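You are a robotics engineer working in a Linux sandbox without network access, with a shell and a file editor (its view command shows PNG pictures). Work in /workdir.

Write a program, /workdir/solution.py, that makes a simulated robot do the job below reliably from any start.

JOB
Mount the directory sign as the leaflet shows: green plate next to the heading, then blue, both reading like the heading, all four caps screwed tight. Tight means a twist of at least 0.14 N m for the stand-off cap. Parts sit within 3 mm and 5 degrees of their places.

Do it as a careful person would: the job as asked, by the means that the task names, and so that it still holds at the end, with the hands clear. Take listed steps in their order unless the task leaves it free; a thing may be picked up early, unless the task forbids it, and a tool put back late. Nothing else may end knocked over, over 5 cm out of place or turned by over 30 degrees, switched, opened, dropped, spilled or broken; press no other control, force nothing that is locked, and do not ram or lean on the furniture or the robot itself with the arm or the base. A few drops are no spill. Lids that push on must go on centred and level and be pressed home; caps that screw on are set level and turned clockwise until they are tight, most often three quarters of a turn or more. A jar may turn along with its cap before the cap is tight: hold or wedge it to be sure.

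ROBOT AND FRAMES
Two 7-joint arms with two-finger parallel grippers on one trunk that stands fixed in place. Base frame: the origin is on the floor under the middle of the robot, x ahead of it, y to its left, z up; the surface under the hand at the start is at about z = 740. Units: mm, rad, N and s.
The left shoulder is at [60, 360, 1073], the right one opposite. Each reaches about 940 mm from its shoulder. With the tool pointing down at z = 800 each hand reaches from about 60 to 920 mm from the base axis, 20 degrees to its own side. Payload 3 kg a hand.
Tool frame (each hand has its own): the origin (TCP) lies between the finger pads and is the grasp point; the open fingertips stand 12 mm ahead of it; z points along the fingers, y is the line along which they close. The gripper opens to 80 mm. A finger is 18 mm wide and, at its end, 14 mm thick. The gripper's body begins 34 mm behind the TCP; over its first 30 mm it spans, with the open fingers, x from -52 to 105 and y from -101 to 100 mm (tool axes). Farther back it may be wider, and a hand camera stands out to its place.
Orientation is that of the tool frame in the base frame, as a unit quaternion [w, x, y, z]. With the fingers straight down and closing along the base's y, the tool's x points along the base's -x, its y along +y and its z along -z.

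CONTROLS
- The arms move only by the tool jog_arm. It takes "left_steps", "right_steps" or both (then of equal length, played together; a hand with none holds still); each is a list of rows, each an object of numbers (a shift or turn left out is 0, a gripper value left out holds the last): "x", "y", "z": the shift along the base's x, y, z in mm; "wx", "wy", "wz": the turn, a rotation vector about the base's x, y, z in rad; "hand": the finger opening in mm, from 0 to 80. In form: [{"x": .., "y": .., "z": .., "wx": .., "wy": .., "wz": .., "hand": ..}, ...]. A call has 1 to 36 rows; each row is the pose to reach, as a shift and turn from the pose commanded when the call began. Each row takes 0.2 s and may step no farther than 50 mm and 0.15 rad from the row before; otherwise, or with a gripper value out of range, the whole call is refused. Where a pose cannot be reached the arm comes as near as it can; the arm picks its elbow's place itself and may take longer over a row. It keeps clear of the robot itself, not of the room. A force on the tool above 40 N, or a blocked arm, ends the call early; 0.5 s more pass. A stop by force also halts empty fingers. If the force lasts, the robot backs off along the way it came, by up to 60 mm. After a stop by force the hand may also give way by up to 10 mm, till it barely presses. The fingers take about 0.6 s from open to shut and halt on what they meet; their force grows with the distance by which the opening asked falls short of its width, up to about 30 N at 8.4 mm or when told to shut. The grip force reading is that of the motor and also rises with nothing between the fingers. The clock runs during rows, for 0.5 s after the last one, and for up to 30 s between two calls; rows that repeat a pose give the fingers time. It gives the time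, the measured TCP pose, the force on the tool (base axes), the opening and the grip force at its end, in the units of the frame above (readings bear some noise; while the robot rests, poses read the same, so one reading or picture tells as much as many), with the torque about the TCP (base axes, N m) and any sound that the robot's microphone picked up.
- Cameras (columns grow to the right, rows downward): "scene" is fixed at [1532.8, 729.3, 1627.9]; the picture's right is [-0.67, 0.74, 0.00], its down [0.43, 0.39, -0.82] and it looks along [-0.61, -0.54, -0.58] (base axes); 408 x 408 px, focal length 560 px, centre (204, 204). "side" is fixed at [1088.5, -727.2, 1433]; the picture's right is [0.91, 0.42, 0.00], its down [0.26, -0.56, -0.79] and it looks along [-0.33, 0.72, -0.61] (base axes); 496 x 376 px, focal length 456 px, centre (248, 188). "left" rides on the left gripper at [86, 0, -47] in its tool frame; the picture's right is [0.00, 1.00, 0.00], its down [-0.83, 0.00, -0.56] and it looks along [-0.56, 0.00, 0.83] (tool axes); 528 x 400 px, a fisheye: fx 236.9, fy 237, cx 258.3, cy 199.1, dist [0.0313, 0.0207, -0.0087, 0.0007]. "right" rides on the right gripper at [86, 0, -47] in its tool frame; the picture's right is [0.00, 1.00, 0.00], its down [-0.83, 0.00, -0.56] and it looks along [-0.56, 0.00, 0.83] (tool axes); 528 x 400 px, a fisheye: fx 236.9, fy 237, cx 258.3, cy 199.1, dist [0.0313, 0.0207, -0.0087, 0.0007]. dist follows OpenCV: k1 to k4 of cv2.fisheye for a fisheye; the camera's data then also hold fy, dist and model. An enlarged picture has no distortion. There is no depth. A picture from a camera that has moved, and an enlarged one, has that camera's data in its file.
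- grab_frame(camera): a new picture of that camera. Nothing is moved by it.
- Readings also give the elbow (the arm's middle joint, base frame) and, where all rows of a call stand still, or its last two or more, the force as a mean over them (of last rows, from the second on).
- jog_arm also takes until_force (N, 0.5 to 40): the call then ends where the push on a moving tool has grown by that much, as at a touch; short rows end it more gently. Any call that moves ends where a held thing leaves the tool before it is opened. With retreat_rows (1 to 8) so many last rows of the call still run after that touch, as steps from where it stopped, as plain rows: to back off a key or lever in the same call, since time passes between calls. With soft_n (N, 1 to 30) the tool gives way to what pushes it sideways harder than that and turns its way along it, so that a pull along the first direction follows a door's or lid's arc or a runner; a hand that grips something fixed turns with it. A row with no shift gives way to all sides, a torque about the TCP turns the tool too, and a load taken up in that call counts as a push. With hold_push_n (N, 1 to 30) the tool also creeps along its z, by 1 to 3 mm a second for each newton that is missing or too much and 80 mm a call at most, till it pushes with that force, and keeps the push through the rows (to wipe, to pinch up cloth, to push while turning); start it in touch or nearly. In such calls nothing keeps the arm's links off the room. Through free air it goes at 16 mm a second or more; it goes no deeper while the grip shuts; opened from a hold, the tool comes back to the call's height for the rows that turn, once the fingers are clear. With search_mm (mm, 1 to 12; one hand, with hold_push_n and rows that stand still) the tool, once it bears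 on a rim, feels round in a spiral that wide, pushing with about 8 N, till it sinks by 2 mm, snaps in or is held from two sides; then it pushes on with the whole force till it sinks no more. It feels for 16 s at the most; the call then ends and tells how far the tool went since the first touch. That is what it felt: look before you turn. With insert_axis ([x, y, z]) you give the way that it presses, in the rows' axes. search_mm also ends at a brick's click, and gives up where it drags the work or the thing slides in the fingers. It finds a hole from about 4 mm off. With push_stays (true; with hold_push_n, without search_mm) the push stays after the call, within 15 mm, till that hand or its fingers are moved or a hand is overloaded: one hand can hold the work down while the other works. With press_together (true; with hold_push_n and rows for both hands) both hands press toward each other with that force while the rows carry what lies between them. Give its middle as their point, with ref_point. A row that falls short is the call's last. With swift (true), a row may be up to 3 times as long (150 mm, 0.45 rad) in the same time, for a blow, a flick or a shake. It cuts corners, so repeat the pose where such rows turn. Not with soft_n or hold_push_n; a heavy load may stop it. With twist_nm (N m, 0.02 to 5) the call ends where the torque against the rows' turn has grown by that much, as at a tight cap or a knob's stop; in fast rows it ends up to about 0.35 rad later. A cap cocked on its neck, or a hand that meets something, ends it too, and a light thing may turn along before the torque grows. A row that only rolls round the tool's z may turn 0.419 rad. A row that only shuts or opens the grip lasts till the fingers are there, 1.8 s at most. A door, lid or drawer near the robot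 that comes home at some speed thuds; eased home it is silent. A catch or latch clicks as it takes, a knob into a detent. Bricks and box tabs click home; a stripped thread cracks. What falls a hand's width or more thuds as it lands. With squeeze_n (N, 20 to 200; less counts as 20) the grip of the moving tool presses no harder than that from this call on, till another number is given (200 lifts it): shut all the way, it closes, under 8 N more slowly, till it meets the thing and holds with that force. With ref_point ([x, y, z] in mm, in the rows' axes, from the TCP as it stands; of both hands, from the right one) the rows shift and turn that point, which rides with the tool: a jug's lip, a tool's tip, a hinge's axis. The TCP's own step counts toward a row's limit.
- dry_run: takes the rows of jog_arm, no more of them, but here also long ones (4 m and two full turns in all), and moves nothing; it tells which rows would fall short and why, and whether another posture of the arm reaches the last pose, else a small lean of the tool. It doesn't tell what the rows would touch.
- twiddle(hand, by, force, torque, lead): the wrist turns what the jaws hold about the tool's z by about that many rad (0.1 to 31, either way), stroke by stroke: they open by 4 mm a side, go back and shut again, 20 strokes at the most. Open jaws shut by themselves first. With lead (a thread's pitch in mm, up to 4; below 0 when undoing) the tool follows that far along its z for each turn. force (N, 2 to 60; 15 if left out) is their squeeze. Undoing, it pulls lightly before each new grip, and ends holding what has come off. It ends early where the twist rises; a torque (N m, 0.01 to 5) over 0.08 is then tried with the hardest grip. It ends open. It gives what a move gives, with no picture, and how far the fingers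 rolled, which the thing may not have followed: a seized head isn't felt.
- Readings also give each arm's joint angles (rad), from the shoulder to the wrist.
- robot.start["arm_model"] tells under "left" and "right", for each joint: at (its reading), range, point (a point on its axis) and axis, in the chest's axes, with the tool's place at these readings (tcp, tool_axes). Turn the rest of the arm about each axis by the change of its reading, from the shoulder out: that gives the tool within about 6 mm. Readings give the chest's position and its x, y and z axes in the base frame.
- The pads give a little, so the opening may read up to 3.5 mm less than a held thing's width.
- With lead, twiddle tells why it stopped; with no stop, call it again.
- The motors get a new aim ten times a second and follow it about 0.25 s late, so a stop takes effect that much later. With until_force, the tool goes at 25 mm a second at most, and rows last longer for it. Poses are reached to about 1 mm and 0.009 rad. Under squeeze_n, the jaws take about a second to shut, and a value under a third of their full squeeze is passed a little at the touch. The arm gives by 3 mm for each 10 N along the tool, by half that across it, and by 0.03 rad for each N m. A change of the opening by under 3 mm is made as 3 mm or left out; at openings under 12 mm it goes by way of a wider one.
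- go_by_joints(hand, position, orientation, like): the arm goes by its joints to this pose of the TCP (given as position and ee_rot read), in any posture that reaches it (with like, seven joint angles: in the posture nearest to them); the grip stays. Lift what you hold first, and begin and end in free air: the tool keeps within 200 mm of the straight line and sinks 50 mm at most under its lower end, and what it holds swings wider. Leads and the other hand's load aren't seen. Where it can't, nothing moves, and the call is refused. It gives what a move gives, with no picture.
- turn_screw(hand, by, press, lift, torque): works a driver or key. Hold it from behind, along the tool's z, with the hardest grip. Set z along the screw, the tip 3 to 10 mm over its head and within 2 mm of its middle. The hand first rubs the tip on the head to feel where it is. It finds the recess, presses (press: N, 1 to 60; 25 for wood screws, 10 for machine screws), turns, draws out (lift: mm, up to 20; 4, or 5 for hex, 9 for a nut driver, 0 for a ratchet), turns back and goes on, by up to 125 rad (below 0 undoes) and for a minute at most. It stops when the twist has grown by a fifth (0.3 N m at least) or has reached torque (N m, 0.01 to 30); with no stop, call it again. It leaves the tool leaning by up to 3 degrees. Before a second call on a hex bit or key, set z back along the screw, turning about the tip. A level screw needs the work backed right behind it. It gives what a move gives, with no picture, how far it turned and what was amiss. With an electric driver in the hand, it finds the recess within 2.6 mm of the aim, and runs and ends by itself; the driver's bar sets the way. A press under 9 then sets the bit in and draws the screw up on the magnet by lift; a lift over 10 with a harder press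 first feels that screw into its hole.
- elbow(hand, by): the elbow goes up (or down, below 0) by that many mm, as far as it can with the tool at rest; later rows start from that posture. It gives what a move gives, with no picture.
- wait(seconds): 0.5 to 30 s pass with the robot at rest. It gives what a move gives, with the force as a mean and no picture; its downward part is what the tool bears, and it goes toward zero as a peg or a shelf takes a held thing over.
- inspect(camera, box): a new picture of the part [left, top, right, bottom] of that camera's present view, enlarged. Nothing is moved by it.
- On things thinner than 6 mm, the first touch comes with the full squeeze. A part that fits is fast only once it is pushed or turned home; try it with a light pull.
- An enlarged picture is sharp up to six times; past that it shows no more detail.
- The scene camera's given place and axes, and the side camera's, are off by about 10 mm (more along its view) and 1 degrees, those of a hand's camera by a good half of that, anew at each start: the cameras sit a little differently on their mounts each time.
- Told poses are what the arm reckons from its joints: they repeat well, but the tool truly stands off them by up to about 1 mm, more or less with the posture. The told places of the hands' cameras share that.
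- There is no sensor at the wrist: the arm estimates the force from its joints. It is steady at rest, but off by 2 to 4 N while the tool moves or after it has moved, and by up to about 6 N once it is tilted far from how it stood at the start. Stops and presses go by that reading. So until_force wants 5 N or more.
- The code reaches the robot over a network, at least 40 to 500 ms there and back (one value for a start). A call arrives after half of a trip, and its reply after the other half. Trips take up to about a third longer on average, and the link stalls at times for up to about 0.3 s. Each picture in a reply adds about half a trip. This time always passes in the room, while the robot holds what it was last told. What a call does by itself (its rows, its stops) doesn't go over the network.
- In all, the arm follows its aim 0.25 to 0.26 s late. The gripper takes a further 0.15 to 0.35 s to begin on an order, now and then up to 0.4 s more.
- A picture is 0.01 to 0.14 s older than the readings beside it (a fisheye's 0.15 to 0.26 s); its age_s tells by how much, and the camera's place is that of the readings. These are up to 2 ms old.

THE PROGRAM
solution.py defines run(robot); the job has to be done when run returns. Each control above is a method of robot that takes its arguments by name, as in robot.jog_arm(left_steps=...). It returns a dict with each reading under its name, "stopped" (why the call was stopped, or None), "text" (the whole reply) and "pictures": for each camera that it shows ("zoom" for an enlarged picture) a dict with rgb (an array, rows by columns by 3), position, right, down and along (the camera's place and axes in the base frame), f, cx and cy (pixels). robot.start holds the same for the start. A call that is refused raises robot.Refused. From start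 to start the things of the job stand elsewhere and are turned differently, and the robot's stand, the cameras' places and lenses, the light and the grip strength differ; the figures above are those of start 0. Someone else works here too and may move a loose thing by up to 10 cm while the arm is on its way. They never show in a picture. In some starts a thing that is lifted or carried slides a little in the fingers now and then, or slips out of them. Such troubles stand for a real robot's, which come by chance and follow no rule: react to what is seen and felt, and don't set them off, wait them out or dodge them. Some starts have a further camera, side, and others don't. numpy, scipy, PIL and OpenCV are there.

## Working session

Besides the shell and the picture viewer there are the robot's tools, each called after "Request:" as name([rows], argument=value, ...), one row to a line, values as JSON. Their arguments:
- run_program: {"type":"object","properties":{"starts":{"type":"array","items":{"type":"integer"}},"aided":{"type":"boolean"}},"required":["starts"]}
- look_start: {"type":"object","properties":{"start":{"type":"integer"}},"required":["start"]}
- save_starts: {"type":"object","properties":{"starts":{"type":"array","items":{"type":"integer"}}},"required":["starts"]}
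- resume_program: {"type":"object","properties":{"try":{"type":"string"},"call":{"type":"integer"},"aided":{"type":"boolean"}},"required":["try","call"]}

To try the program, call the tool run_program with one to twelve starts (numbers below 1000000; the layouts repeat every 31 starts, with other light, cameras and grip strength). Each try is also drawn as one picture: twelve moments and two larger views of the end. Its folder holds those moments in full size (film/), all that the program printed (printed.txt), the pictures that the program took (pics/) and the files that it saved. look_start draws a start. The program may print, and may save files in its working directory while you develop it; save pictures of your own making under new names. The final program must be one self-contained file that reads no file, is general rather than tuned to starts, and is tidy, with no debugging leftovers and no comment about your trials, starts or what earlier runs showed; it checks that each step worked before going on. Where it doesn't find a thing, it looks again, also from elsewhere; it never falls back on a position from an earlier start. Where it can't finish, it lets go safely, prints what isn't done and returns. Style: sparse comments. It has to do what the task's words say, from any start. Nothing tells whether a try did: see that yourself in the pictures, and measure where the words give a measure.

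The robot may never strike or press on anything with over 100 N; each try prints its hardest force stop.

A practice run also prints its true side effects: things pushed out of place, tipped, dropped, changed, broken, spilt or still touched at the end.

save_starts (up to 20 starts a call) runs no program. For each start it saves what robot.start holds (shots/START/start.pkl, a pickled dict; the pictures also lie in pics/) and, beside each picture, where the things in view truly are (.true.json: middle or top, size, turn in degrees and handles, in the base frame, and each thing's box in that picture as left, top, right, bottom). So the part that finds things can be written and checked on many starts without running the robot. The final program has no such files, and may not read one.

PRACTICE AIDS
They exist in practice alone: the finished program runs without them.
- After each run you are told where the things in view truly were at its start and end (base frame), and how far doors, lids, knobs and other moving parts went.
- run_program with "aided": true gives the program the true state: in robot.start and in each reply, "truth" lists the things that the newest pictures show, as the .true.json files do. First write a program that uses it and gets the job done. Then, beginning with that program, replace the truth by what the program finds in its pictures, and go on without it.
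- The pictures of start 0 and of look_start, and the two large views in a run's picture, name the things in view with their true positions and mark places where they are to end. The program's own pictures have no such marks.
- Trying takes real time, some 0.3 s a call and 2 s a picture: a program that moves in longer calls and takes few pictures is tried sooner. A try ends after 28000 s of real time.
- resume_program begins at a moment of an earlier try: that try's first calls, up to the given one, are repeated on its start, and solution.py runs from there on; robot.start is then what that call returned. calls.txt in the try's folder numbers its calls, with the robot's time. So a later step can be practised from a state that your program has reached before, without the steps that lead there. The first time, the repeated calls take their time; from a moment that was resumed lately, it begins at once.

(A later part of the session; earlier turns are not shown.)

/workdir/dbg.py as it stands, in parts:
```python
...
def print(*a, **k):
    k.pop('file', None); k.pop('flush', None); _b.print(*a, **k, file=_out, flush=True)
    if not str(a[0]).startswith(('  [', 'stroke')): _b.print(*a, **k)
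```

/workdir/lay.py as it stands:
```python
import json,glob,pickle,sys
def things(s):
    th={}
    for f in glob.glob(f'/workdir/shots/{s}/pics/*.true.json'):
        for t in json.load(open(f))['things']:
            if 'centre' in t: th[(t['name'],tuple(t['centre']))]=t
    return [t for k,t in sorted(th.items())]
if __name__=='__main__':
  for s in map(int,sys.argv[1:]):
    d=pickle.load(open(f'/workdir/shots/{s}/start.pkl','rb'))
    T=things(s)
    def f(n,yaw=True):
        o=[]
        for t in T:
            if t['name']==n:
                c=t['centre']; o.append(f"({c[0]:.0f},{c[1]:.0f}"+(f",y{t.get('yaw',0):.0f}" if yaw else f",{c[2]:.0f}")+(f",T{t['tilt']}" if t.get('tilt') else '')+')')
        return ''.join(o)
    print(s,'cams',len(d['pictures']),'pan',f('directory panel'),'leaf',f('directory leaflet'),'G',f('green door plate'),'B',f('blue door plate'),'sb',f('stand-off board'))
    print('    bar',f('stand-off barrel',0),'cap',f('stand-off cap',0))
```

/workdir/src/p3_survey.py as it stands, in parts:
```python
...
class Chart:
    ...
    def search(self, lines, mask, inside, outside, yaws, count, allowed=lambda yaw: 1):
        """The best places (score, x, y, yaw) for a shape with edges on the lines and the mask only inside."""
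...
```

```bash
cd /workdir && cat dev.py t57.py dbg.py mk sub.py; ls; ls runs 2>/dev/null | tail -30
```

```text
import glob,pickle,numpy as np,cv2
from PIL import Image
np.set_printoptions(precision=2,suppress=True,linewidth=170)
exec(compile(''.join(open(f).read() for f in sorted(glob.glob('/workdir/src/p*.py'))),'sol','exec'))
from lay import things
def toolof(r,h):
    q=r[h+'_ee_rot']; return np.array(r[h+'_position']),Rotation.from_quat([*q[1:],q[0]]).as_matrix()
def startviews(s):
    d=pickle.load(open(f'/workdir/shots/{s}/start.pkl','rb'))
    return [View(d['pictures'][h],toolof(d,h),80,np.zeros(6)) for h in('left','right')]
def logview(l,mount=np.zeros(6)): return View(l['pic'],toolof(l['read'],l['hand']),l['read'][l['hand']+'_opening'],mount)
def draw(v,o,col=(0,255,0),im=None):
    im=v.smooth.astype('uint8') if im is None else im; o=o[(o[:,6]>0)&v.sees(o[:,:3])]
    for q in v.pixels(o[:,:3]): cv2.circle(im,(int(round(q[0])),int(round(q[1]))),1,col,-1)
    return im
def sheet(ims,n,w=None,out='/workdir/v/a.png',labels=None):
    H=max(i.shape[0] for i in ims); W=max(i.shape[1] for i in ims); o=[]
    for k,i in enumerate(ims):
        b=np.zeros((H,W,3),'uint8'); b[:i.shape[0],:i.shape[1]]=i if i.ndim==3 else i[...,None]
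        if w: b=cv2.resize(b,(w,int(w*H/W)),interpolation=3)
        if labels: cv2.putText(b,str(labels[k]),(3,14),0,.45,(255,0,255))
        o.append(b)
    while len(o)%n: o.append(o[0]*0)
    Image.fromarray(np.vstack([np.hstack(o[i:i+n]) for i in range(0,len(o),n)])).save(out)
import re,ast
def truth_of(s):
    T=things(s%31)+things(s%31+31) if s%31<9 else things(s%31)
    o={}
    for t in T: o[(t['name'],tuple(t['centre']))]=t
    return list(o.values())
def runlog(s): return pickle.load(open(sorted(glob.glob(f'/workdir/runs/011_start{s}/log.pkl'))[-1],'rb'))
class Log:
    def __init__(s,name):
        s.dir=sorted(glob.glob(f'/workdir/runs/{name}*'))[-1]; d=pickle.load(open(s.dir+'/log.pkl','rb')); s.V,s.C,s.R=d['views'],d['calls'],d.get('raw')
    def view(s,i,mount=None):
        l=s.V[i]; return View(l['pic'],l['tool'],l['opening'],l['mount'] if mount is None else mount)
    def un(s,o):
        if isinstance(o,tuple) and len(o) and isinstance(o[0],str):
            if o[0]=='view': return s.view(o[1],o[2])
            if o[0]=='part': return Part(BARREL if o[1]=='barrel' else CAP,o[2],o[3])
            if o[0]=='kind': return BARREL if o[1]=='barrel' else CAP
        if isinstance(o,(list,tuple)): return type(o)(s.un(i) for i in o)
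        return o
    def args(s,k): return s.un(s.C[k]['a'])
    def res(s,k): return s.un(s.C[k].get('r'))
    def find(s,f): return [k for k,c in enumerate(s.C) if c['f']==f]
from dev import *
import dev
L=Log('024_start121'); a=L.args(20); v=a[0]; p=L.res(20); print(a[1],v.eye,v.scale(p.centre))
floor=lambda q:np.full(np.shape(q)[:-1],TABLE)
ims=[L.V[27]['pic']['rgb'],draw(v,part_outline(p,v.eye))]
b=find_part(v,a[1],[BARREL],floor); print(b and (b.centre,b.axis,match(v,part_outline(b,v.eye))))
for q in (p,b):
    if q: print(support(v,part_outline(q,v.eye),1.5))
t=fit_part(v,Part(BARREL,np.array([480,379,749.5]),level(np.radians(175))),[3,3,0,0,0,.3]); print(t.centre,t.axis,match(v,part_outline(t,v.eye)),support(v,part_outline(t,v.eye),1.5))
t2=fit_part(v,Part(BARREL,np.array([480,379,749.5]),level(np.radians(85))),[3,3,0,0,0,.3]); print(t2.centre,t2.axis,match(v,part_outline(t2,v.eye)),support(v,part_outline(t2,v.eye),1.5))
ims.append(draw(v,part_outline(max((t,t2),key=lambda t:match(v,part_outline(t,v.eye))),v.eye)))
sheet(ims,3,w=420)


# ================= DEV ONLY =================
import pickle as _pk, traceback as _tb, time as _time
np.set_printoptions(precision=2, suppress=True, linewidth=200)
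_RAW = []
_LOG, _CALLS, _S = [], [], dict(n=0, truth=None, link=None, cpu=0)
def _plain(o):
    if isinstance(o, View): return ('view', o._id, o._mount.copy())
    if isinstance(o, Part): return ('part', o.kind.name, o.centre.copy(), o.axis.copy())
    if isinstance(o, Kind): return ('kind', o.name)
    if isinstance(o, (list, tuple)): return type(o)(_plain(i) for i in o)
    if isinstance(o, dict): return {k: _plain(v) for k, v in o.items()}
    if callable(o) or isinstance(o, (Arm, Grasp)): return None
    return o
def _p(*a): print(f"  [{_S['n']} t{_S['link'].state['t']:.0f}]", *a, flush=True)
_c0 = Link.call
def _call(self, control, **k):
    _S['link'] = self
    r = _c0(self, control, **k); _S['n'] += 1
    if r.get('truth'): _S['truth'] = r['truth']
    _RAW.append((control, k, {a: b for a, b in r.items() if a not in ('pictures', 'truth', 'arm_model')}))
    if r.get('stopped') and 'until_force' not in k and 'twist_nm' not in k: _p('STOP', r['stopped'][:100])
    extra = {a: b for a, b in r.items() if not a.startswith(('left', 'right', 'chest', 'stop')) and a not in ('t', 'text', 'stopped', 'truth', 'pictures', 'arm_model') and b}
    if extra: _p('EXTRA', extra)
    if 'heard' in r.get('text', '') or 'sound' in r.get('text', ''): _p('SOUND', r['text'][-300:])
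    return r
Link.call = _call
_v0, _corr = View.__init__, Camera.correct
def _correct(self, mount): self._mount = np.array(mount); _corr(self, mount)
Camera.correct = _correct
def _vinit(self, picture, tool, opening, mount):
    _v0(self, picture, tool, opening, mount); self._id = len(_LOG)
    _LOG.append(dict(pic=picture, tool=tool, opening=opening, mount=np.array(mount), truth=_S['truth'], call=_S['n']))
View.__init__ = _vinit
def _near(name, c):
    T = [t for t in _S['truth'] or [] if name in t['name'] and 'centre' in t]
    if not T: return ''
    t = min(T, key=lambda t: np.linalg.norm(np.array(t['centre']) - c))
    return f"err {c - t['centre']} tilt {t.get('tilt')} yaw {t.get('yaw')}"
def _show(name, a, r):
    if isinstance(r, Part):
        return f"{r.kind.name} {r.centre} tilt {np.degrees(r.tilt):.1f} m {match(a[0], part_outline(r, a[0].eye)):.2f} {_near(r.kind.name, r.centre)}"
    if name == 'find_stud': return f"{r} shift {r - a[1]} m {match(a[0], stud_outline(r, a[2], a[0].eye)):.2f}"
    if name == 'fit_mount': return f"mount {r[0] * [1, 1, 1, 57.3, 57.3, 57.3]} panel {r[1][0]} {np.degrees(heading(r[1][1][:, 0])):.2f}"
    if isinstance(r, tuple) and len(r) == 2 and np.shape(r[1]) == (3, 3):
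        return f"{r[0]} yaw {np.degrees(heading(r[1][:, 0])):.2f} tilt {np.degrees(np.arccos(min(r[1][2, 2], 1))):.1f} " + _near({'measure_plate': 'door plate', 'find_plate': 'door plate', 'find_panel': 'panel'}.get(name, '--'), r[0])
    if name == 'find_blobs': return str([tuple(int(v) for v in b[:2]) for b in r])
    if name == 'find_boards': return str([b[0][:2].round() for b in r])
    return str(r)
def _wrap(name):
    f = globals()[name]
    def g(*a, **k):
        rec = dict(f=name, a=_plain(a), call=_S['n']); _CALLS.append(rec); t0 = _time.process_time()
        ids = [v._id for v in (a[0] if isinstance(a[0], list) else [a[0]])]
        try: r = f(*a, **k)
        except Miss as m: _p(f'#{len(_CALLS) - 1}', name, ids, 'MISS', m); raise
        rec['r'] = _plain(r); _p(f'#{len(_CALLS) - 1}', name, ids, _show(name, a, r), f'({_time.process_time() - t0:.1f}s)')
        return r
    globals()[name] = g
for _n in ('find_panel', 'find_leaflet', 'find_boards', 'find_plate', 'turn_to_read', 'find_blobs', 'find_part', 'find_held', 'find_stud', 'measure_plate', 'fit_mount'): _wrap(_n)
def _trace(cls, name, show=lambda self, a, r: r):
    f = getattr(cls, name)
    def g(self, *a, **k):
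        r = f(self, *a, **k); _p(name, show(self, a, r)); return r
    setattr(cls, name, g)
def _st(arm): return f"{arm.name} {arm.pose[0]} yaw {arm.coordinates(arm.pose)[5]:.2f} F {arm.reading('ft_force')} op {arm.opening} g {arm.reading('grip_force')}"
_trace(Arm, 'lower', lambda s, a, r: f"short {r:.1f} {_st(s)}")
_trace(Arm, 'slips_round', lambda s, a, r: f"{r} {[x[2].get(s.name + '_opening') for x in _RAW[-14:]]} g {_S.get('g')} {_near('cap', s.pose[0])} {_near('panel', s.world.panel[0])}")
def _rollshow(s, a, r): return f"{a[0]:.2f} -> {r:.2f} {_near('cap', s.pose[0])}"
_r0 = Arm.roll
def _roll(self, *a, **k):
    r = _r0(self, *a, **k)
    if k: _S['g'] = self.reading('grip_force'); _p('stroke', _rollshow(self, a, r))
    return r
Arm.roll = _roll
_trace(Arm, 'grip', lambda s, a, r: _st(s))
_trace(Job, 'measure_panel', lambda s, a, r: f"{s.world.panel[0]} {np.degrees(heading(s.world.panel[1][:, 0])):.2f} {_near('panel', s.world.panel[0])}")
_trace(Job, 'sees_on_stud', lambda s, a, r: f"{a[0].name} {a[1]} {r} panel {s.world.panel[0]}")
_trace(Job, 'sees_mounted')
_pd = plan_drag
def plan_drag(arms, places, crowded):
    g, i, sh = _pd(arms, places, crowded); w = arms[0].world; c, e = flat(w.panel[0]), flat(w.panel[1][:, 0]); n = round(np.linalg.norm(sh) / 10)
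    for _ in range(n): c, e = trail(c, e, flat(STUDS[i]), flat(sh) / n)
    _p('DRAG', places, g.arm.name, i, sh, 'tilt', np.arccos(min(-g.pose[1][2, 2], 1)).round(2), 'expect', np.round(c, 1), np.degrees(np.angle(e)).round(1))
    return g, i, sh
_run = run
def run(robot):
    try: _run(robot)
    except Exception: _tb.print_exc(file=__import__('sys').stdout)
    finally: _pk.dump(dict(views=_LOG, calls=_CALLS, raw=_RAW), open('log.pkl', 'wb'))
import builtins as _b
_out = open('trace.txt', 'w')
def print(*a, **k):
    k.pop('file', None); k.pop('flush', None); _b.print(*a, **k, file=_out, flush=True)
    if not str(a[0]).startswith(('  [', 'stroke')): _b.print(*a, **k)
#!/bin/sh
# mk: final build; mk d: with logging
cat src/p*.py > solution.py
[ "$1" = d ] && cat dbg.py >> solution.py
[ -n "$2" ] && cat $2 >> solution.py
python3 -m py_compile solution.py && wc -l solution.py
def sub(p,a,b):
    import glob
    p=glob.glob(f'/workdir/src/{p}*.py')[0] if len(p)==2 else p
    s=open(p).read(); assert s.count(a)==1,(p,a,s.count(a)); open(p,'w').write(s.replace(a,b))
def cut(p,a,b,new):
    import glob
    p=glob.glob(f'/workdir/src/{p}*.py')[0] if len(p)==2 else p
    s=open(p).read(); assert s.count(a)==1,(p,a,s.count(a)); i=s.index(a); j=s.index(b,i+1) if b else len(s)
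    open(p,'w').write(s[:i]+new+s[j:])
__pycache__
b1.py
cases.pkl
dbg.py
dev.py
drops.py
drops2.py
e1.py
e2.py
e3.py
e4.py
e5.py
e6.py
e7.py
e8.py
e9.py
fits.pkl
lay.py
mk
mont.py
o0.txt
o1.txt
o2.txt
ov.py
pics
runs
scores.pkl
sh.py
shots
sim.py
slips.pkl
solution.py
src
src_015
src_018
src_020
src_022
start0
sub.py
t1.py
t10.py
t11.py
t12.py
t13.py
t14.py
t15.py
t16.py
t17.py
t18.py
t19.py
t2.py
t20.py
t21.py
t22.py
t23.py
t24.py
t25.py
t26.py
t27.py
t28.py
t29.py
t3.py
t30.py
t31.py
t32.py
t33.py
t34.py
t35.py
t36.py
t37.py
t38.py
t39.py
t4.py
t40.py
t41.py
t42.py
t43.py
t44.py
t45.py
t46.py
t47.py
t48.py
t49.py
t5.py
t50.py
t51.py
t52.py
t53.py
t54.py
t55.py
t56.py
t57.py
t6.py
t7.py
t8.py
t9.py
tile.py
tmp_a.py
top.py
tr
v
vis0.py
x_tight.py
xb.py
022_start75
022_start80
022_start81
022_start82
022_start85
022_start88
022_start89
022_start92
023_start101
023_start102
023_start106
023_start110
023_start111
023_start93
023_start94
023_start95
023_start96
023_start97
024_start112
024_start113
024_start114
024_start115
024_start116
024_start117
024_start118
024_start119
024_start120
024_start121
024_start122
024_start123
```

```bash
cd /workdir && cut -c1-210 runs/024_start121/trace.txt | grep -v stroke | head -120; cat t46.py
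```

```text
  [15 t24] #0 find_panel [0, 1, 2, 3, 4, 5] [685.38  73.38 756.8 ] yaw -157.12 tilt 0.0  (2.1s)
  [15 t24] #1 find_leaflet [0, 1, 2, 3, 4, 5] [480.48 139.46 741.  ] yaw 0.67 tilt 0.0  (3.2s)
  [25 t45] #2 fit_mount [3, 4, 5] mount [-6.15 -5.82 -0.61 -0.07 -0.73  0.02] panel [681.02  60.58 756.8 ] -157.43 (3.8s)
  [38 t78] #3 fit_mount [0, 1, 2] mount [-3.21 -5.05 16.82  0.17  0.12 -0.26] panel [681.47  62.53 756.8 ] -157.27 (4.0s)
  [38 t78] #4 find_leaflet [0, 1, 2, 3, 4, 5] [483.43 126.77 741.  ] yaw -0.51 tilt 0.0  (3.3s)
  [38 t78] #5 find_boards [0, 1, 2, 3, 4, 5] [array([650., 387.]), array([ 650., -226.])] (2.2s)
  [38 t78] #6 find_plate [0, 1, 2, 3, 4, 5] [ 650.66 -178.19  758.48] yaw -0.09 tilt 0.5  (2.0s)
  [38 t78] #7 turn_to_read [0, 1, 2, 3, 4, 5] [ 650.66 -178.19  758.48] yaw 179.91 tilt 0.5  (0.0s)
  [38 t78] #8 find_plate [0, 1, 2, 3, 4, 5] [ 650.47 -274.43  759.15] yaw -0.18 tilt 0.7  (2.1s)
  [38 t78] #9 turn_to_read [0, 1, 2, 3, 4, 5] [ 650.47 -274.43  759.15] yaw 179.82 tilt 0.7  (0.0s)
  [38 t78] #10 find_blobs [0, 1, 2, 3, 4, 5] [(716, 350), (755, 386), (677, 413), (482, 383), (812, 275), (737, 239), (788, 491), (500, 491), (500, 419), (629, 266), (521, 263), (779, 263), (491, 320), (785, 38
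  [40 t96] #11 find_part [18] barrel [731.32 236.35 749.5 ] tilt 90.0 m 0.69  (0.3s)
  [42 t102] #12 find_part [19] barrel [737.22 237.9  749.5 ] tilt 90.0 m 0.83  (0.4s)
  [43 t102] #13 find_part [20] cap [806.63 271.6  750.88] tilt 24.3 m 0.88  (0.3s)
  [45 t105] #14 find_part [21] cap [714.14 346.68 753.  ] tilt 0.0 m 0.88  (0.4s)
  [46 t105] #15 find_part [22] cap [755.24 385.84 753.  ] tilt 0.0 m 0.89  (0.4s)
  [47 t105] #16 find_part [23] cap [679.18 421.82 753.  ] tilt 0.0 m 0.88  (0.3s)
  [49 t110] #17 find_part [24] None (0.3s)
  [51 t114] #18 find_part [25] None (0.3s)
  [52 t114] #19 find_part [26] barrel [505.31 424.51 756.  ] tilt 0.0 m 0.84  (0.3s)
  [53 t114] #20 find_part [27] cap [479.74 380.4  747.  ] tilt 0.0 m 0.61  (0.3s)
  [55 t119] #21 find_part [28] barrel [628.23 266.22 756.  ] tilt 0.0 m 0.81  (0.3s)
  [57 t121] #22 find_part [29] barrel [628.39 266.58 756.  ] tilt 0.0 m 0.84  (0.2s)
  [59 t126] lower short 0.6 left [629.  266.7 761.3] yaw -1.57 F [-1.8 -1.5  0.6] op 30.1 g 0.1
  [60 t127] grip left [628.9 266.7 761.2] yaw -1.57 F [-1.8 -1.4  0.6] op 18.2 g 24.3
  [63 t132] #23 find_held [30] barrel [559.47  74.59 818.22] tilt 0.4 m 0.88  (0.2s)
  [63 t132] #24 find_stud [30] [559.25  74.07 788.8 ] shift [-0.2  -0.23  0.  ] m 0.88 (0.0s)
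  [65 t137] lower short 0.7 left [560.   72.3 771.6] yaw -2.81 F [-0.8 -0.3  1.9] op 18.2 g 25.2
  [68 t140] sees_on_stud barrel 3 True panel [680.75  62.05 756.8 ]
  [70 t145] #25 find_part [32] barrel [505.92 425.36 756.  ] tilt 0.0 m 0.92  (0.2s)
  [72 t149] lower short 0.5 left [506.9 426.  762.3] yaw -2.62 F [-1.4 -0.9 -0.1] op 29.2 g 0.1
  [73 t150] grip left [506.9 426.  762.3] yaw -2.62 F [-1.4 -1.  -0.1] op 18.4 g 25.3
  [76 t154] #26 find_held [33] barrel [531.05 426.46 793.06] tilt 0.3 m 0.83  (0.2s)
  [78 t156] #27 find_held [34] barrel [529.35 425.14 792.13] tilt 4.6 m 0.79  (0.2s)
  [79 t161] lower short 2.7 left [529.8 424.1 762.1] yaw -2.62 F [-0.9 -1.3  0.4] op 18.4 g 25.1
  [82 t164] #28 find_part [35] barrel [528.1 424.3 756. ] tilt 0.0 m 0.93  (0.2s)
  [84 t166] #29 find_part [36] barrel [527.67 423.96 756.  ] tilt 0.0 m 0.89  (0.2s)
  [86 t170] lower short 0.7 left [528.3 423.7 761.4] yaw -2.62 F [-2.  -0.8  0.8] op 29.4 g 0.0
  [87 t172] grip left [528.2 423.6 761.4] yaw -2.62 F [-2.  -0.9  0.8] op 18.4 g 24.7
  [90 t179] #30 find_held [37] barrel [588.49   4.4  818.4 ] tilt 0.1 m 0.84  (0.2s)
  [90 t179] #31 find_stud [37] [587.7    3.22 788.8 ] shift [-0.39 -0.51  0.  ] m 0.79 (0.0s)
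  [92 t182] lower short 33.2 left [587.4   1.7 804.5] yaw -2.63 F [-3.2 -1.5 -0.4] op 18.4 g 25.1
  [94 t183] #32 find_held [38] barrel [587.62   3.66 817.27] tilt 0.2 m 0.85  (0.2s)
  [94 t183] #33 find_stud [38] [588.02   3.5  788.8 ] shift [0.32 0.28 0.  ] m 0.79 (0.0s)
  [96 t188] lower short 0.9 left [589.3   2.8 772.5] yaw -2.63 F [-0.7  0.5 -0.6] op 18.4 g 24.9
  [99 t191] sees_on_stud barrel 1 True panel [681.29  62.41 756.8 ]
  [101 t196] #34 find_part [40] barrel [737.31 238.51 749.5 ] tilt 90.0 m 0.80  (0.2s)
  [103 t200] lower short 0.2 left [737.3 239.2 756.5] yaw -1.47 F [-1.2 -0.5 -0.8] op 29.4 g 0.2
  [104 t202] grip left [737.2 239.2 756.2] yaw -1.47 F [-1.3 -0.5 -0.9] op 18.2 g 25.2
  [108 t208] #35 find_held [41] barrel [725.58 290.58 793.83] tilt 150.6 m 0.91  (0.2s)
  [111 t212] #36 find_held [42] barrel [724.39 290.48 795.81] tilt 152.9 m 0.91  (0.2s)
  [112 t216] lower short 2.1 left [722.7 283.9 765.1] yaw -1.83 F [-3.4  0.8 -1.9] op 18.2 g 24.2
  [115 t219] #37 find_part [43] barrel [722.94 284.45 756.  ] tilt 0.0 m 0.79  (0.3s)
  [117 t223] #38 find_part [44] barrel [723.05 284.75 756.  ] tilt 0.0 m 0.88  (0.3s)
  [119 t227] lower short 0.7 left [723.7 284.7 761. ] yaw -1.83 F [-2.9 -0.4 -0.3] op 29.2 g 0.1
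  [120 t229] grip left [723.8 284.7 761.1] yaw -1.83 F [-2.9 -0.4 -0.4] op 18.5 g 25.0
  [123 t232] #39 find_held [45] barrel [759.08 158.14 817.99] tilt 0.4 m 0.95  (0.2s)
  [123 t232] #40 find_stud [45] [757.97 156.99 788.8 ] shift [-0.53 -0.63  0.  ] m 0.90 (0.0s)
  [125 t237] lower short 0.4 left [757.9 156.7 772. ] yaw -1.82 F [-2.7 -0.6  1.4] op 18.5 g 25.0
  [128 t240] sees_on_stud barrel 2 True panel [681.14  62.05 756.8 ]
Trouble in mounting a barrel: no barrel is found that can be taken.
  [143 t264] #41 find_panel [47, 48, 49, 50, 51, 52] [681.28  60.56 756.8 ] yaw -157.31 tilt 0.0  (1.7s)
  [143 t264] #42 find_leaflet [47, 48, 49, 50, 51, 52] [483.78 127.14 741.  ] yaw -0.39 tilt 0.0  (2.8s)
  [143 t264] #43 find_boards [47, 48, 49, 50, 51, 52] [array([650., 386.]), array([ 650., -226.])] (1.7s)
  [145 t274] sees_on_stud barrel 0 False panel [681.28  60.56 756.8 ]
  [145 t274] #44 find_plate [47, 48, 49, 50, 51, 52] [ 650.9  -178.03  758.79] yaw -0.15 tilt 0.5  (1.7s)
  [145 t274] #45 turn_to_read [47, 48, 49, 50, 51, 52] [ 650.9  -178.03  758.79] yaw 179.85 tilt 0.5  (0.0s)
  [145 t274] #46 find_plate [47, 48, 49, 50, 51, 52] [ 650.53 -274.48  759.18] yaw -0.24 tilt 0.7  (1.6s)
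  [145 t274] #47 turn_to_read [47, 48, 49, 50, 51, 52] [ 650.53 -274.48  759.18] yaw 179.76 tilt 0.7  (0.0s)
  [145 t274] #48 find_blobs [47, 48, 49, 50, 51, 52] [(716, 350), (680, 422), (755, 386), (482, 383), (812, 275), (491, 320), (512, 500), (779, 263), (311, -88), (512, 266), (518, 467), (554, 89), (437, -94), (
Trouble in mounting a barrel: no barrel is found that can be taken.
  [160 t301] #49 find_panel [54, 55, 56, 57, 58, 59] [681.27  60.65 756.8 ] yaw -157.42 tilt 0.0  (1.7s)
  [160 t301] #50 find_leaflet [54, 55, 56, 57, 58, 59] [483.62 127.6  741.  ] yaw -0.35 tilt 0.0  (2.8s)
  [160 t301] #51 find_boards [54, 55, 56, 57, 58, 59] [array([650., 387.]), array([ 650., -226.])] (1.8s)
  [162 t310] sees_on_stud barrel 0 False panel [681.27  60.65 756.8 ]
  [162 t310] #52 find_plate [54, 55, 56, 57, 58, 59] [ 650.78 -177.74  758.78] yaw -0.10 tilt 0.4  (1.6s)
  [162 t310] #53 turn_to_read [54, 55, 56, 57, 58, 59] [ 650.78 -177.74  758.78] yaw 179.90 tilt 0.4  (0.0s)
  [162 t310] #54 find_plate [54, 55, 56, 57, 58, 59] [ 650.63 -273.99  759.3 ] yaw -0.14 tilt 0.6  (1.6s)
  [162 t310] #55 turn_to_read [54, 55, 56, 57, 58, 59] [ 650.63 -273.99  759.3 ] yaw 179.86 tilt 0.6  (0.0s)
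  [162 t310] #56 find_blobs [54, 55, 56, 57, 58, 59] [(716, 347), (677, 413), (755, 386), (812, 275), (473, 383), (491, 386), (515, 494), (521, 257), (491, 320), (779, 263), (512, 464), (581, 20), (788, 491), (
Trouble in mounting a barrel: no barrel is found that can be taken.
  [177 t338] #57 find_panel [61, 62, 63, 64, 65, 66] [680.87  60.2  756.8 ] yaw -157.41 tilt 0.0  (1.8s)
  [177 t338] #58 find_leaflet [61, 62, 63, 64, 65, 66] [483.49 126.53 741.  ] yaw -0.31 tilt 0.0  (2.7s)
  [177 t338] #59 find_boards [61, 62, 63, 64, 65, 66] [array([650., 386.]), array([ 650., -226.])] (1.7s)
  [179 t347] sees_on_stud barrel 0 False panel [680.87  60.2  756.8 ]
  [179 t347] #60 find_plate [61, 62, 63, 64, 65, 66] [ 650.78 -178.14  758.78] yaw -0.13 tilt 0.5  (1.6s)
  [179 t347] #61 turn_to_read [61, 62, 63, 64, 65, 66] [ 650.78 -178.14  758.78] yaw 179.87 tilt 0.5  (0.0s)
  [179 t347] #62 find_plate [61, 62, 63, 64, 65, 66] [ 650.45 -274.59  759.13] yaw -0.20 tilt 0.6  (1.6s)
  [179 t347] #63 turn_to_read [61, 62, 63, 64, 65, 66] [ 650.45 -274.59  759.13] yaw 179.80 tilt 0.6  (0.0s)
  [179 t347] #64 find_blobs [61, 62, 63, 64, 65, 66] [(716, 350), (755, 386), (680, 422), (482, 383), (809, 278), (491, 317), (779, 263), (515, 494), (512, 266), (557, 89), (515, 467), (788, 491), (440, -94), (
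Trouble in mounting a barrel: no barrel is found that can be taken.
  [194 t374] #65 find_panel [68, 69, 70, 71, 72, 73] [681.79  59.84 756.8 ] yaw -157.55 tilt 0.0  (1.7s)
  [194 t374] #66 find_leaflet [68, 69, 70, 71, 72, 73] [483.74 112.05 741.  ] yaw -0.12 tilt 0.0  (2.8s)
  [194 t374] #67 find_boards [68, 69, 70, 71, 72, 73] [array([650., 387.]), array([ 650., -226.])] (1.8s)
  [196 t384] sees_on_stud barrel 0 False panel [681.79  59.84 756.8 ]
  [196 t384] #68 find_plate [68, 69, 70, 71, 72, 73] [ 650.91 -178.13  758.84] yaw -0.14 tilt 0.6  (1.6s)
  [196 t384] #69 turn_to_read [68, 69, 70, 71, 72, 73] [ 650.91 -178.13  758.84] yaw 179.86 tilt 0.6  (0.0s)
  [196 t384] #70 find_plate [68, 69, 70, 71, 72, 73] [ 650.56 -274.37  759.29] yaw -0.25 tilt 0.7  (1.6s)
  [196 t384] #71 turn_to_read [68, 69, 70, 71, 72, 73] [ 650.56 -274.37  759.29] yaw 179.75 tilt 0.7  (0.0s)
  [196 t384] #72 find_blobs [68, 69, 70, 71, 72, 73] [(716, 347), (677, 413), (755, 386), (482, 383), (812, 275), (473, 347), (440, 371), (515, 494), (494, 323), (779, 263), (755, 137), (512, 266), (422, 383), 
Trouble in mounting a barrel: no barrel is found that can be taken.
  [211 t411] #73 find_panel [75, 76, 77, 78, 79, 80] [681.12  60.04 756.8 ] yaw -157.45 tilt 0.0  (1.9s)
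  [211 t411] #74 find_leaflet [75, 76, 77, 78, 79, 80] [483.44 127.48 741.  ] yaw -0.33 tilt 0.0  (2.7s)
  [211 t411] #75 find_boards [75, 76, 77, 78, 79, 80] [array([650., 387.]), array([ 650., -226.])] (1.7s)
  [213 t421] sees_on_stud barrel 0 False panel [681.12  60.04 756.8 ]
  [213 t421] #76 find_plate [75, 76, 77, 78, 79, 80] [ 651.03 -177.96  758.49] yaw -0.13 tilt 0.4  (1.8s)
  [213 t421] #77 turn_to_read [75, 76, 77, 78, 79, 80] [ 651.03 -177.96  758.49] yaw 179.87 tilt 0.4  (0.0s)
  [213 t421] #78 find_plate [75, 76, 77, 78, 79, 80] [ 650.62 -274.24  759.19] yaw -0.12 tilt 0.6  (1.8s)
  [213 t421] #79 turn_to_read [75, 76, 77, 78, 79, 80] [ 650.62 -274.24  759.19] yaw 179.88 tilt 0.6  (0.0s)
  [213 t421] #80 find_blobs [75, 76, 77, 78, 79, 80] [(713, 347), (755, 386), (677, 416), (812, 275), (476, 383), (494, 377), (515, 494), (779, 263), (512, 266), (512, 464), (785, 494), (758, 137), (440, -94), 
Trouble in mounting a barrel: no barrel is found that can be taken.
  [228 t448] #81 find_panel [82, 83, 84, 85, 86, 87] [681.3   60.47 756.8 ] yaw -157.30 tilt 0.0  (1.7s)
  [228 t448] #82 find_leaflet [82, 83, 84, 85, 86, 87] [483.78 127.5  741.  ] yaw -0.39 tilt 0.0  (2.6s)
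  [228 t448] #83 find_boards [82, 83, 84, 85, 86, 87] [array([650., 386.]), array([ 650., -226.])] (1.7s)
  [230 t457] sees_on_stud barrel 0 False panel [681.3   60.47 756.8 ]
  [230 t457] #84 find_plate [82, 83, 84, 85, 86, 87] [ 650.9  -178.02  758.97] yaw -0.13 tilt 0.6  (1.6s)
  [230 t457] #85 turn_to_read [82, 83, 84, 85, 86, 87] [ 650.9  -178.02  758.97] yaw 179.87 tilt 0.6  (0.0s)
  [230 t457] #86 find_plate [82, 83, 84, 85, 86, 87] [ 650.79 -274.52  759.4 ] yaw -0.26 tilt 0.8  (1.5s)
  [230 t457] #87 turn_to_read [82, 83, 84, 85, 86, 87] [ 650.79 -274.52  759.4 ] yaw 179.74 tilt 0.8  (0.0s)
  [230 t457] #88 find_blobs [82, 83, 84, 85, 86, 87] [(716, 350), (680, 422), (755, 386), (482, 383), (812, 275), (491, 320), (779, 263), (512, 500), (779, 503), (515, 467), (512, 266), (554, 89), (455, -91), (
import re,glob,numpy as np
rows=[]
for f in sorted(glob.glob('runs/0[12][0-9]_start*/trace.txt')):
    if int(f[5:8])<16: continue
    for l in open(f):
        m=re.search(r'find_part \[(\d+)\] (\w+) \[(.*?)\] tilt (\S+) m (\S+) err \[(.*?)\]',l)
        if m: rows.append((float(m[5]),f[5:18],m[1],m[2],np.array(m[3].split(),float).round(),m[4],np.linalg.norm(np.array(m[6].split(),float)).round(1)))
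rows.sort(key=lambda r:r[0]); print(len(rows))
for r in rows[:45]: print(*r)
print('large err'); 
for r in rows:
    if r[-1]>4 and r[0]>=rows[45][0]: print(*r)
```

```bash
cd /workdir && cat > t58.py <<'E'
import re,glob,numpy as np
rows=[]
for f in sorted(glob.glob('runs/02[234]_start*/trace.txt')):
    for l in open(f):
        m=re.search(r'find_part \[(\d+)\] (\w+) \[(.*?)\] tilt (\S+) m (\S+)',l)
        if m: rows.append((float(m[5]),f[5:18],m[1],m[2],np.array(m[3].split(),float).round(),float(m[4])))
st=[r for r in rows if abs(r[5]-90)>45]; ly=[r for r in rows if abs(r[5]-90)<=45]
for n,R in(('standing',st),('lying',ly)):
    a=np.array([r[0] for r in R]); print(n,len(a),np.histogram(a,[.5,.55,.6,.65,.7,.75,.8,.85,.9,1.01])[0])
for r in sorted(st,key=lambda r:r[0])[:25]: print(*r)
E
python3 t58.py; grep -n "find_plate\|no way" runs/024_start117/trace.txt | cut -c1-170 | head -30
```

```text
standing 733 [  0   0   3   6   9  55 196 288 174]
lying 28 [ 0  0  1  4  1  8 14  0  0]
0.42 022_start80/t 81 cap [726. -23. 791.] 166.4
0.44 022_start80/t 80 cap [714. -34. 793.] 23.2
0.61 024_start121/ 27 cap [480. 380. 747.] 0.0
0.64 022_start80/t 148 cap [589. 489. 789.] 0.0
0.64 022_start80/t 202 cap [586. 488. 789.] 0.0
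0.65 022_start80/t 149 cap [588. 489. 789.] 0.0
0.68 022_start80/t 201 cap [586. 491. 789.] 0.0
0.69 022_start75/t 44 barrel [645.  86. 756.] 0.0
0.69 022_start80/t 179 cap [586. 492. 789.] 0.0
0.69 022_start80/t 180 cap [585. 491. 789.] 0.0
0.69 022_start80/t 200 cap [596. 494. 789.] 0.0
0.7 022_start75/t 40 barrel [756. 245. 756.] 0.0
0.7 022_start80/t 178 cap [596. 494. 789.] 0.0
0.7 024_start116/ 20 cap [695. 286. 753.] 0.0
0.71 022_start80/t 192 cap [586. 493. 789.] 0.0
0.71 024_start114/ 115 cap [ 684. -155.  750.] 21.7
0.72 022_start80/t 124 cap [628. 281. 791.] 18.3
0.74 022_start75/t 37 barrel [644.  85. 756.] 0.0
0.74 022_start75/t 38 cap [798. 118. 753.] 0.0
0.74 023_start95/t 91 cap [669. 313. 753.] 0.0
0.75 024_start118/ 102 cap [901. 216. 747.] 0.0
0.76 022_start75/t 41 cap [854. 164. 753.] 0.0
0.76 022_start75/t 46 barrel [707.   6. 767.] 0.0
0.76 022_start81/t 23 barrel [ 742. -207.  756.] 0.0
0.76 022_start82/t 23 barrel [550. 383. 756.] 0.0
7:  [36 t71] #6 find_plate [0, 1, 2, 3, 4, 5] [ 699.57 -328.6   757.2 ] yaw -0.45 tilt 1.2  (2.0s)
9:  [36 t71] #8 find_plate [0, 1, 2, 3, 4, 5] [ 699.51 -425.53  756.81] yaw -0.68 tilt 1.3  (2.0s)
97:  [243 t498] #56 find_plate [71, 72, 73, 74, 75, 76] [ 692.49 -174.87  757.86] yaw 111.73 tilt 0.7  (1.5s)
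99:  [243 t498] #58 find_plate [71, 72, 73, 74, 75, 76] [ 699.75 -425.65  756.21] yaw -0.60 tilt 1.2  (1.6s)
102:Trouble in mounting the green plate: there is no way to take the green plate.
107:  [262 t540] #64 find_plate [78, 79, 80, 81, 82, 83] [ 692.21 -174.6   758.09] yaw 111.64 tilt 0.7  (1.6s)
109:  [262 t540] #66 find_plate [78, 79, 80, 81, 82, 83] [ 699.67 -425.53  756.45] yaw -0.49 tilt 1.0  (1.6s)
112:Trouble in mounting the green plate: there is no way to take the green plate.
117:  [281 t581] #72 find_plate [85, 86, 87, 88, 89, 90] [ 692.16 -174.87  757.39] yaw 111.68 tilt 0.3  (1.8s)
119:  [281 t581] #74 find_plate [85, 86, 87, 88, 89, 90] [ 699.44 -425.69  756.63] yaw -0.77 tilt 1.3  (1.8s)
122:Trouble in mounting the green plate: there is no way to take the green plate.
127:  [299 t621] #80 find_plate [92, 93, 94, 95, 96, 97] [ 692.45 -174.83  758.04] yaw 111.75 tilt 0.7  (1.9s)
129:  [299 t621] #82 find_plate [92, 93, 94, 95, 96, 97] [ 699.83 -425.64  756.18] yaw -0.46 tilt 1.1  (1.7s)
132:Trouble in mounting the green plate: there is no way to take the green plate.
137:  [317 t661] #88 find_plate [99, 100, 101, 102, 103, 104] [ 692.32 -174.69  757.9 ] yaw 111.65 tilt 0.5  (1.7s)
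139:  [317 t661] #90 find_plate [99, 100, 101, 102, 103, 104] [ 699.77 -426.08  756.  ] yaw -0.51 tilt 1.1  (1.7s)
142:Trouble in mounting the green plate: there is no way to take the green plate.
147:  [336 t703] #96 find_plate [106, 107, 108, 109, 110, 111] [ 692.3  -174.8   758.02] yaw 111.68 tilt 0.4  (1.8s)
149:  [336 t703] #98 find_plate [106, 107, 108, 109, 110, 111] [ 699.64 -425.81  756.58] yaw -0.69 tilt 1.3  (1.7s)
152:Trouble in mounting the green plate: there is no way to take the green plate.
157:  [354 t743] #104 find_plate [113, 114, 115, 116, 117, 118] [ 692.22 -174.75  758.25] yaw 111.66 tilt 0.7  (1.8s)
159:  [354 t743] #106 find_plate [113, 114, 115, 116, 117, 118] [ 699.6  -425.5   756.68] yaw -0.52 tilt 1.1  (1.8s)
```

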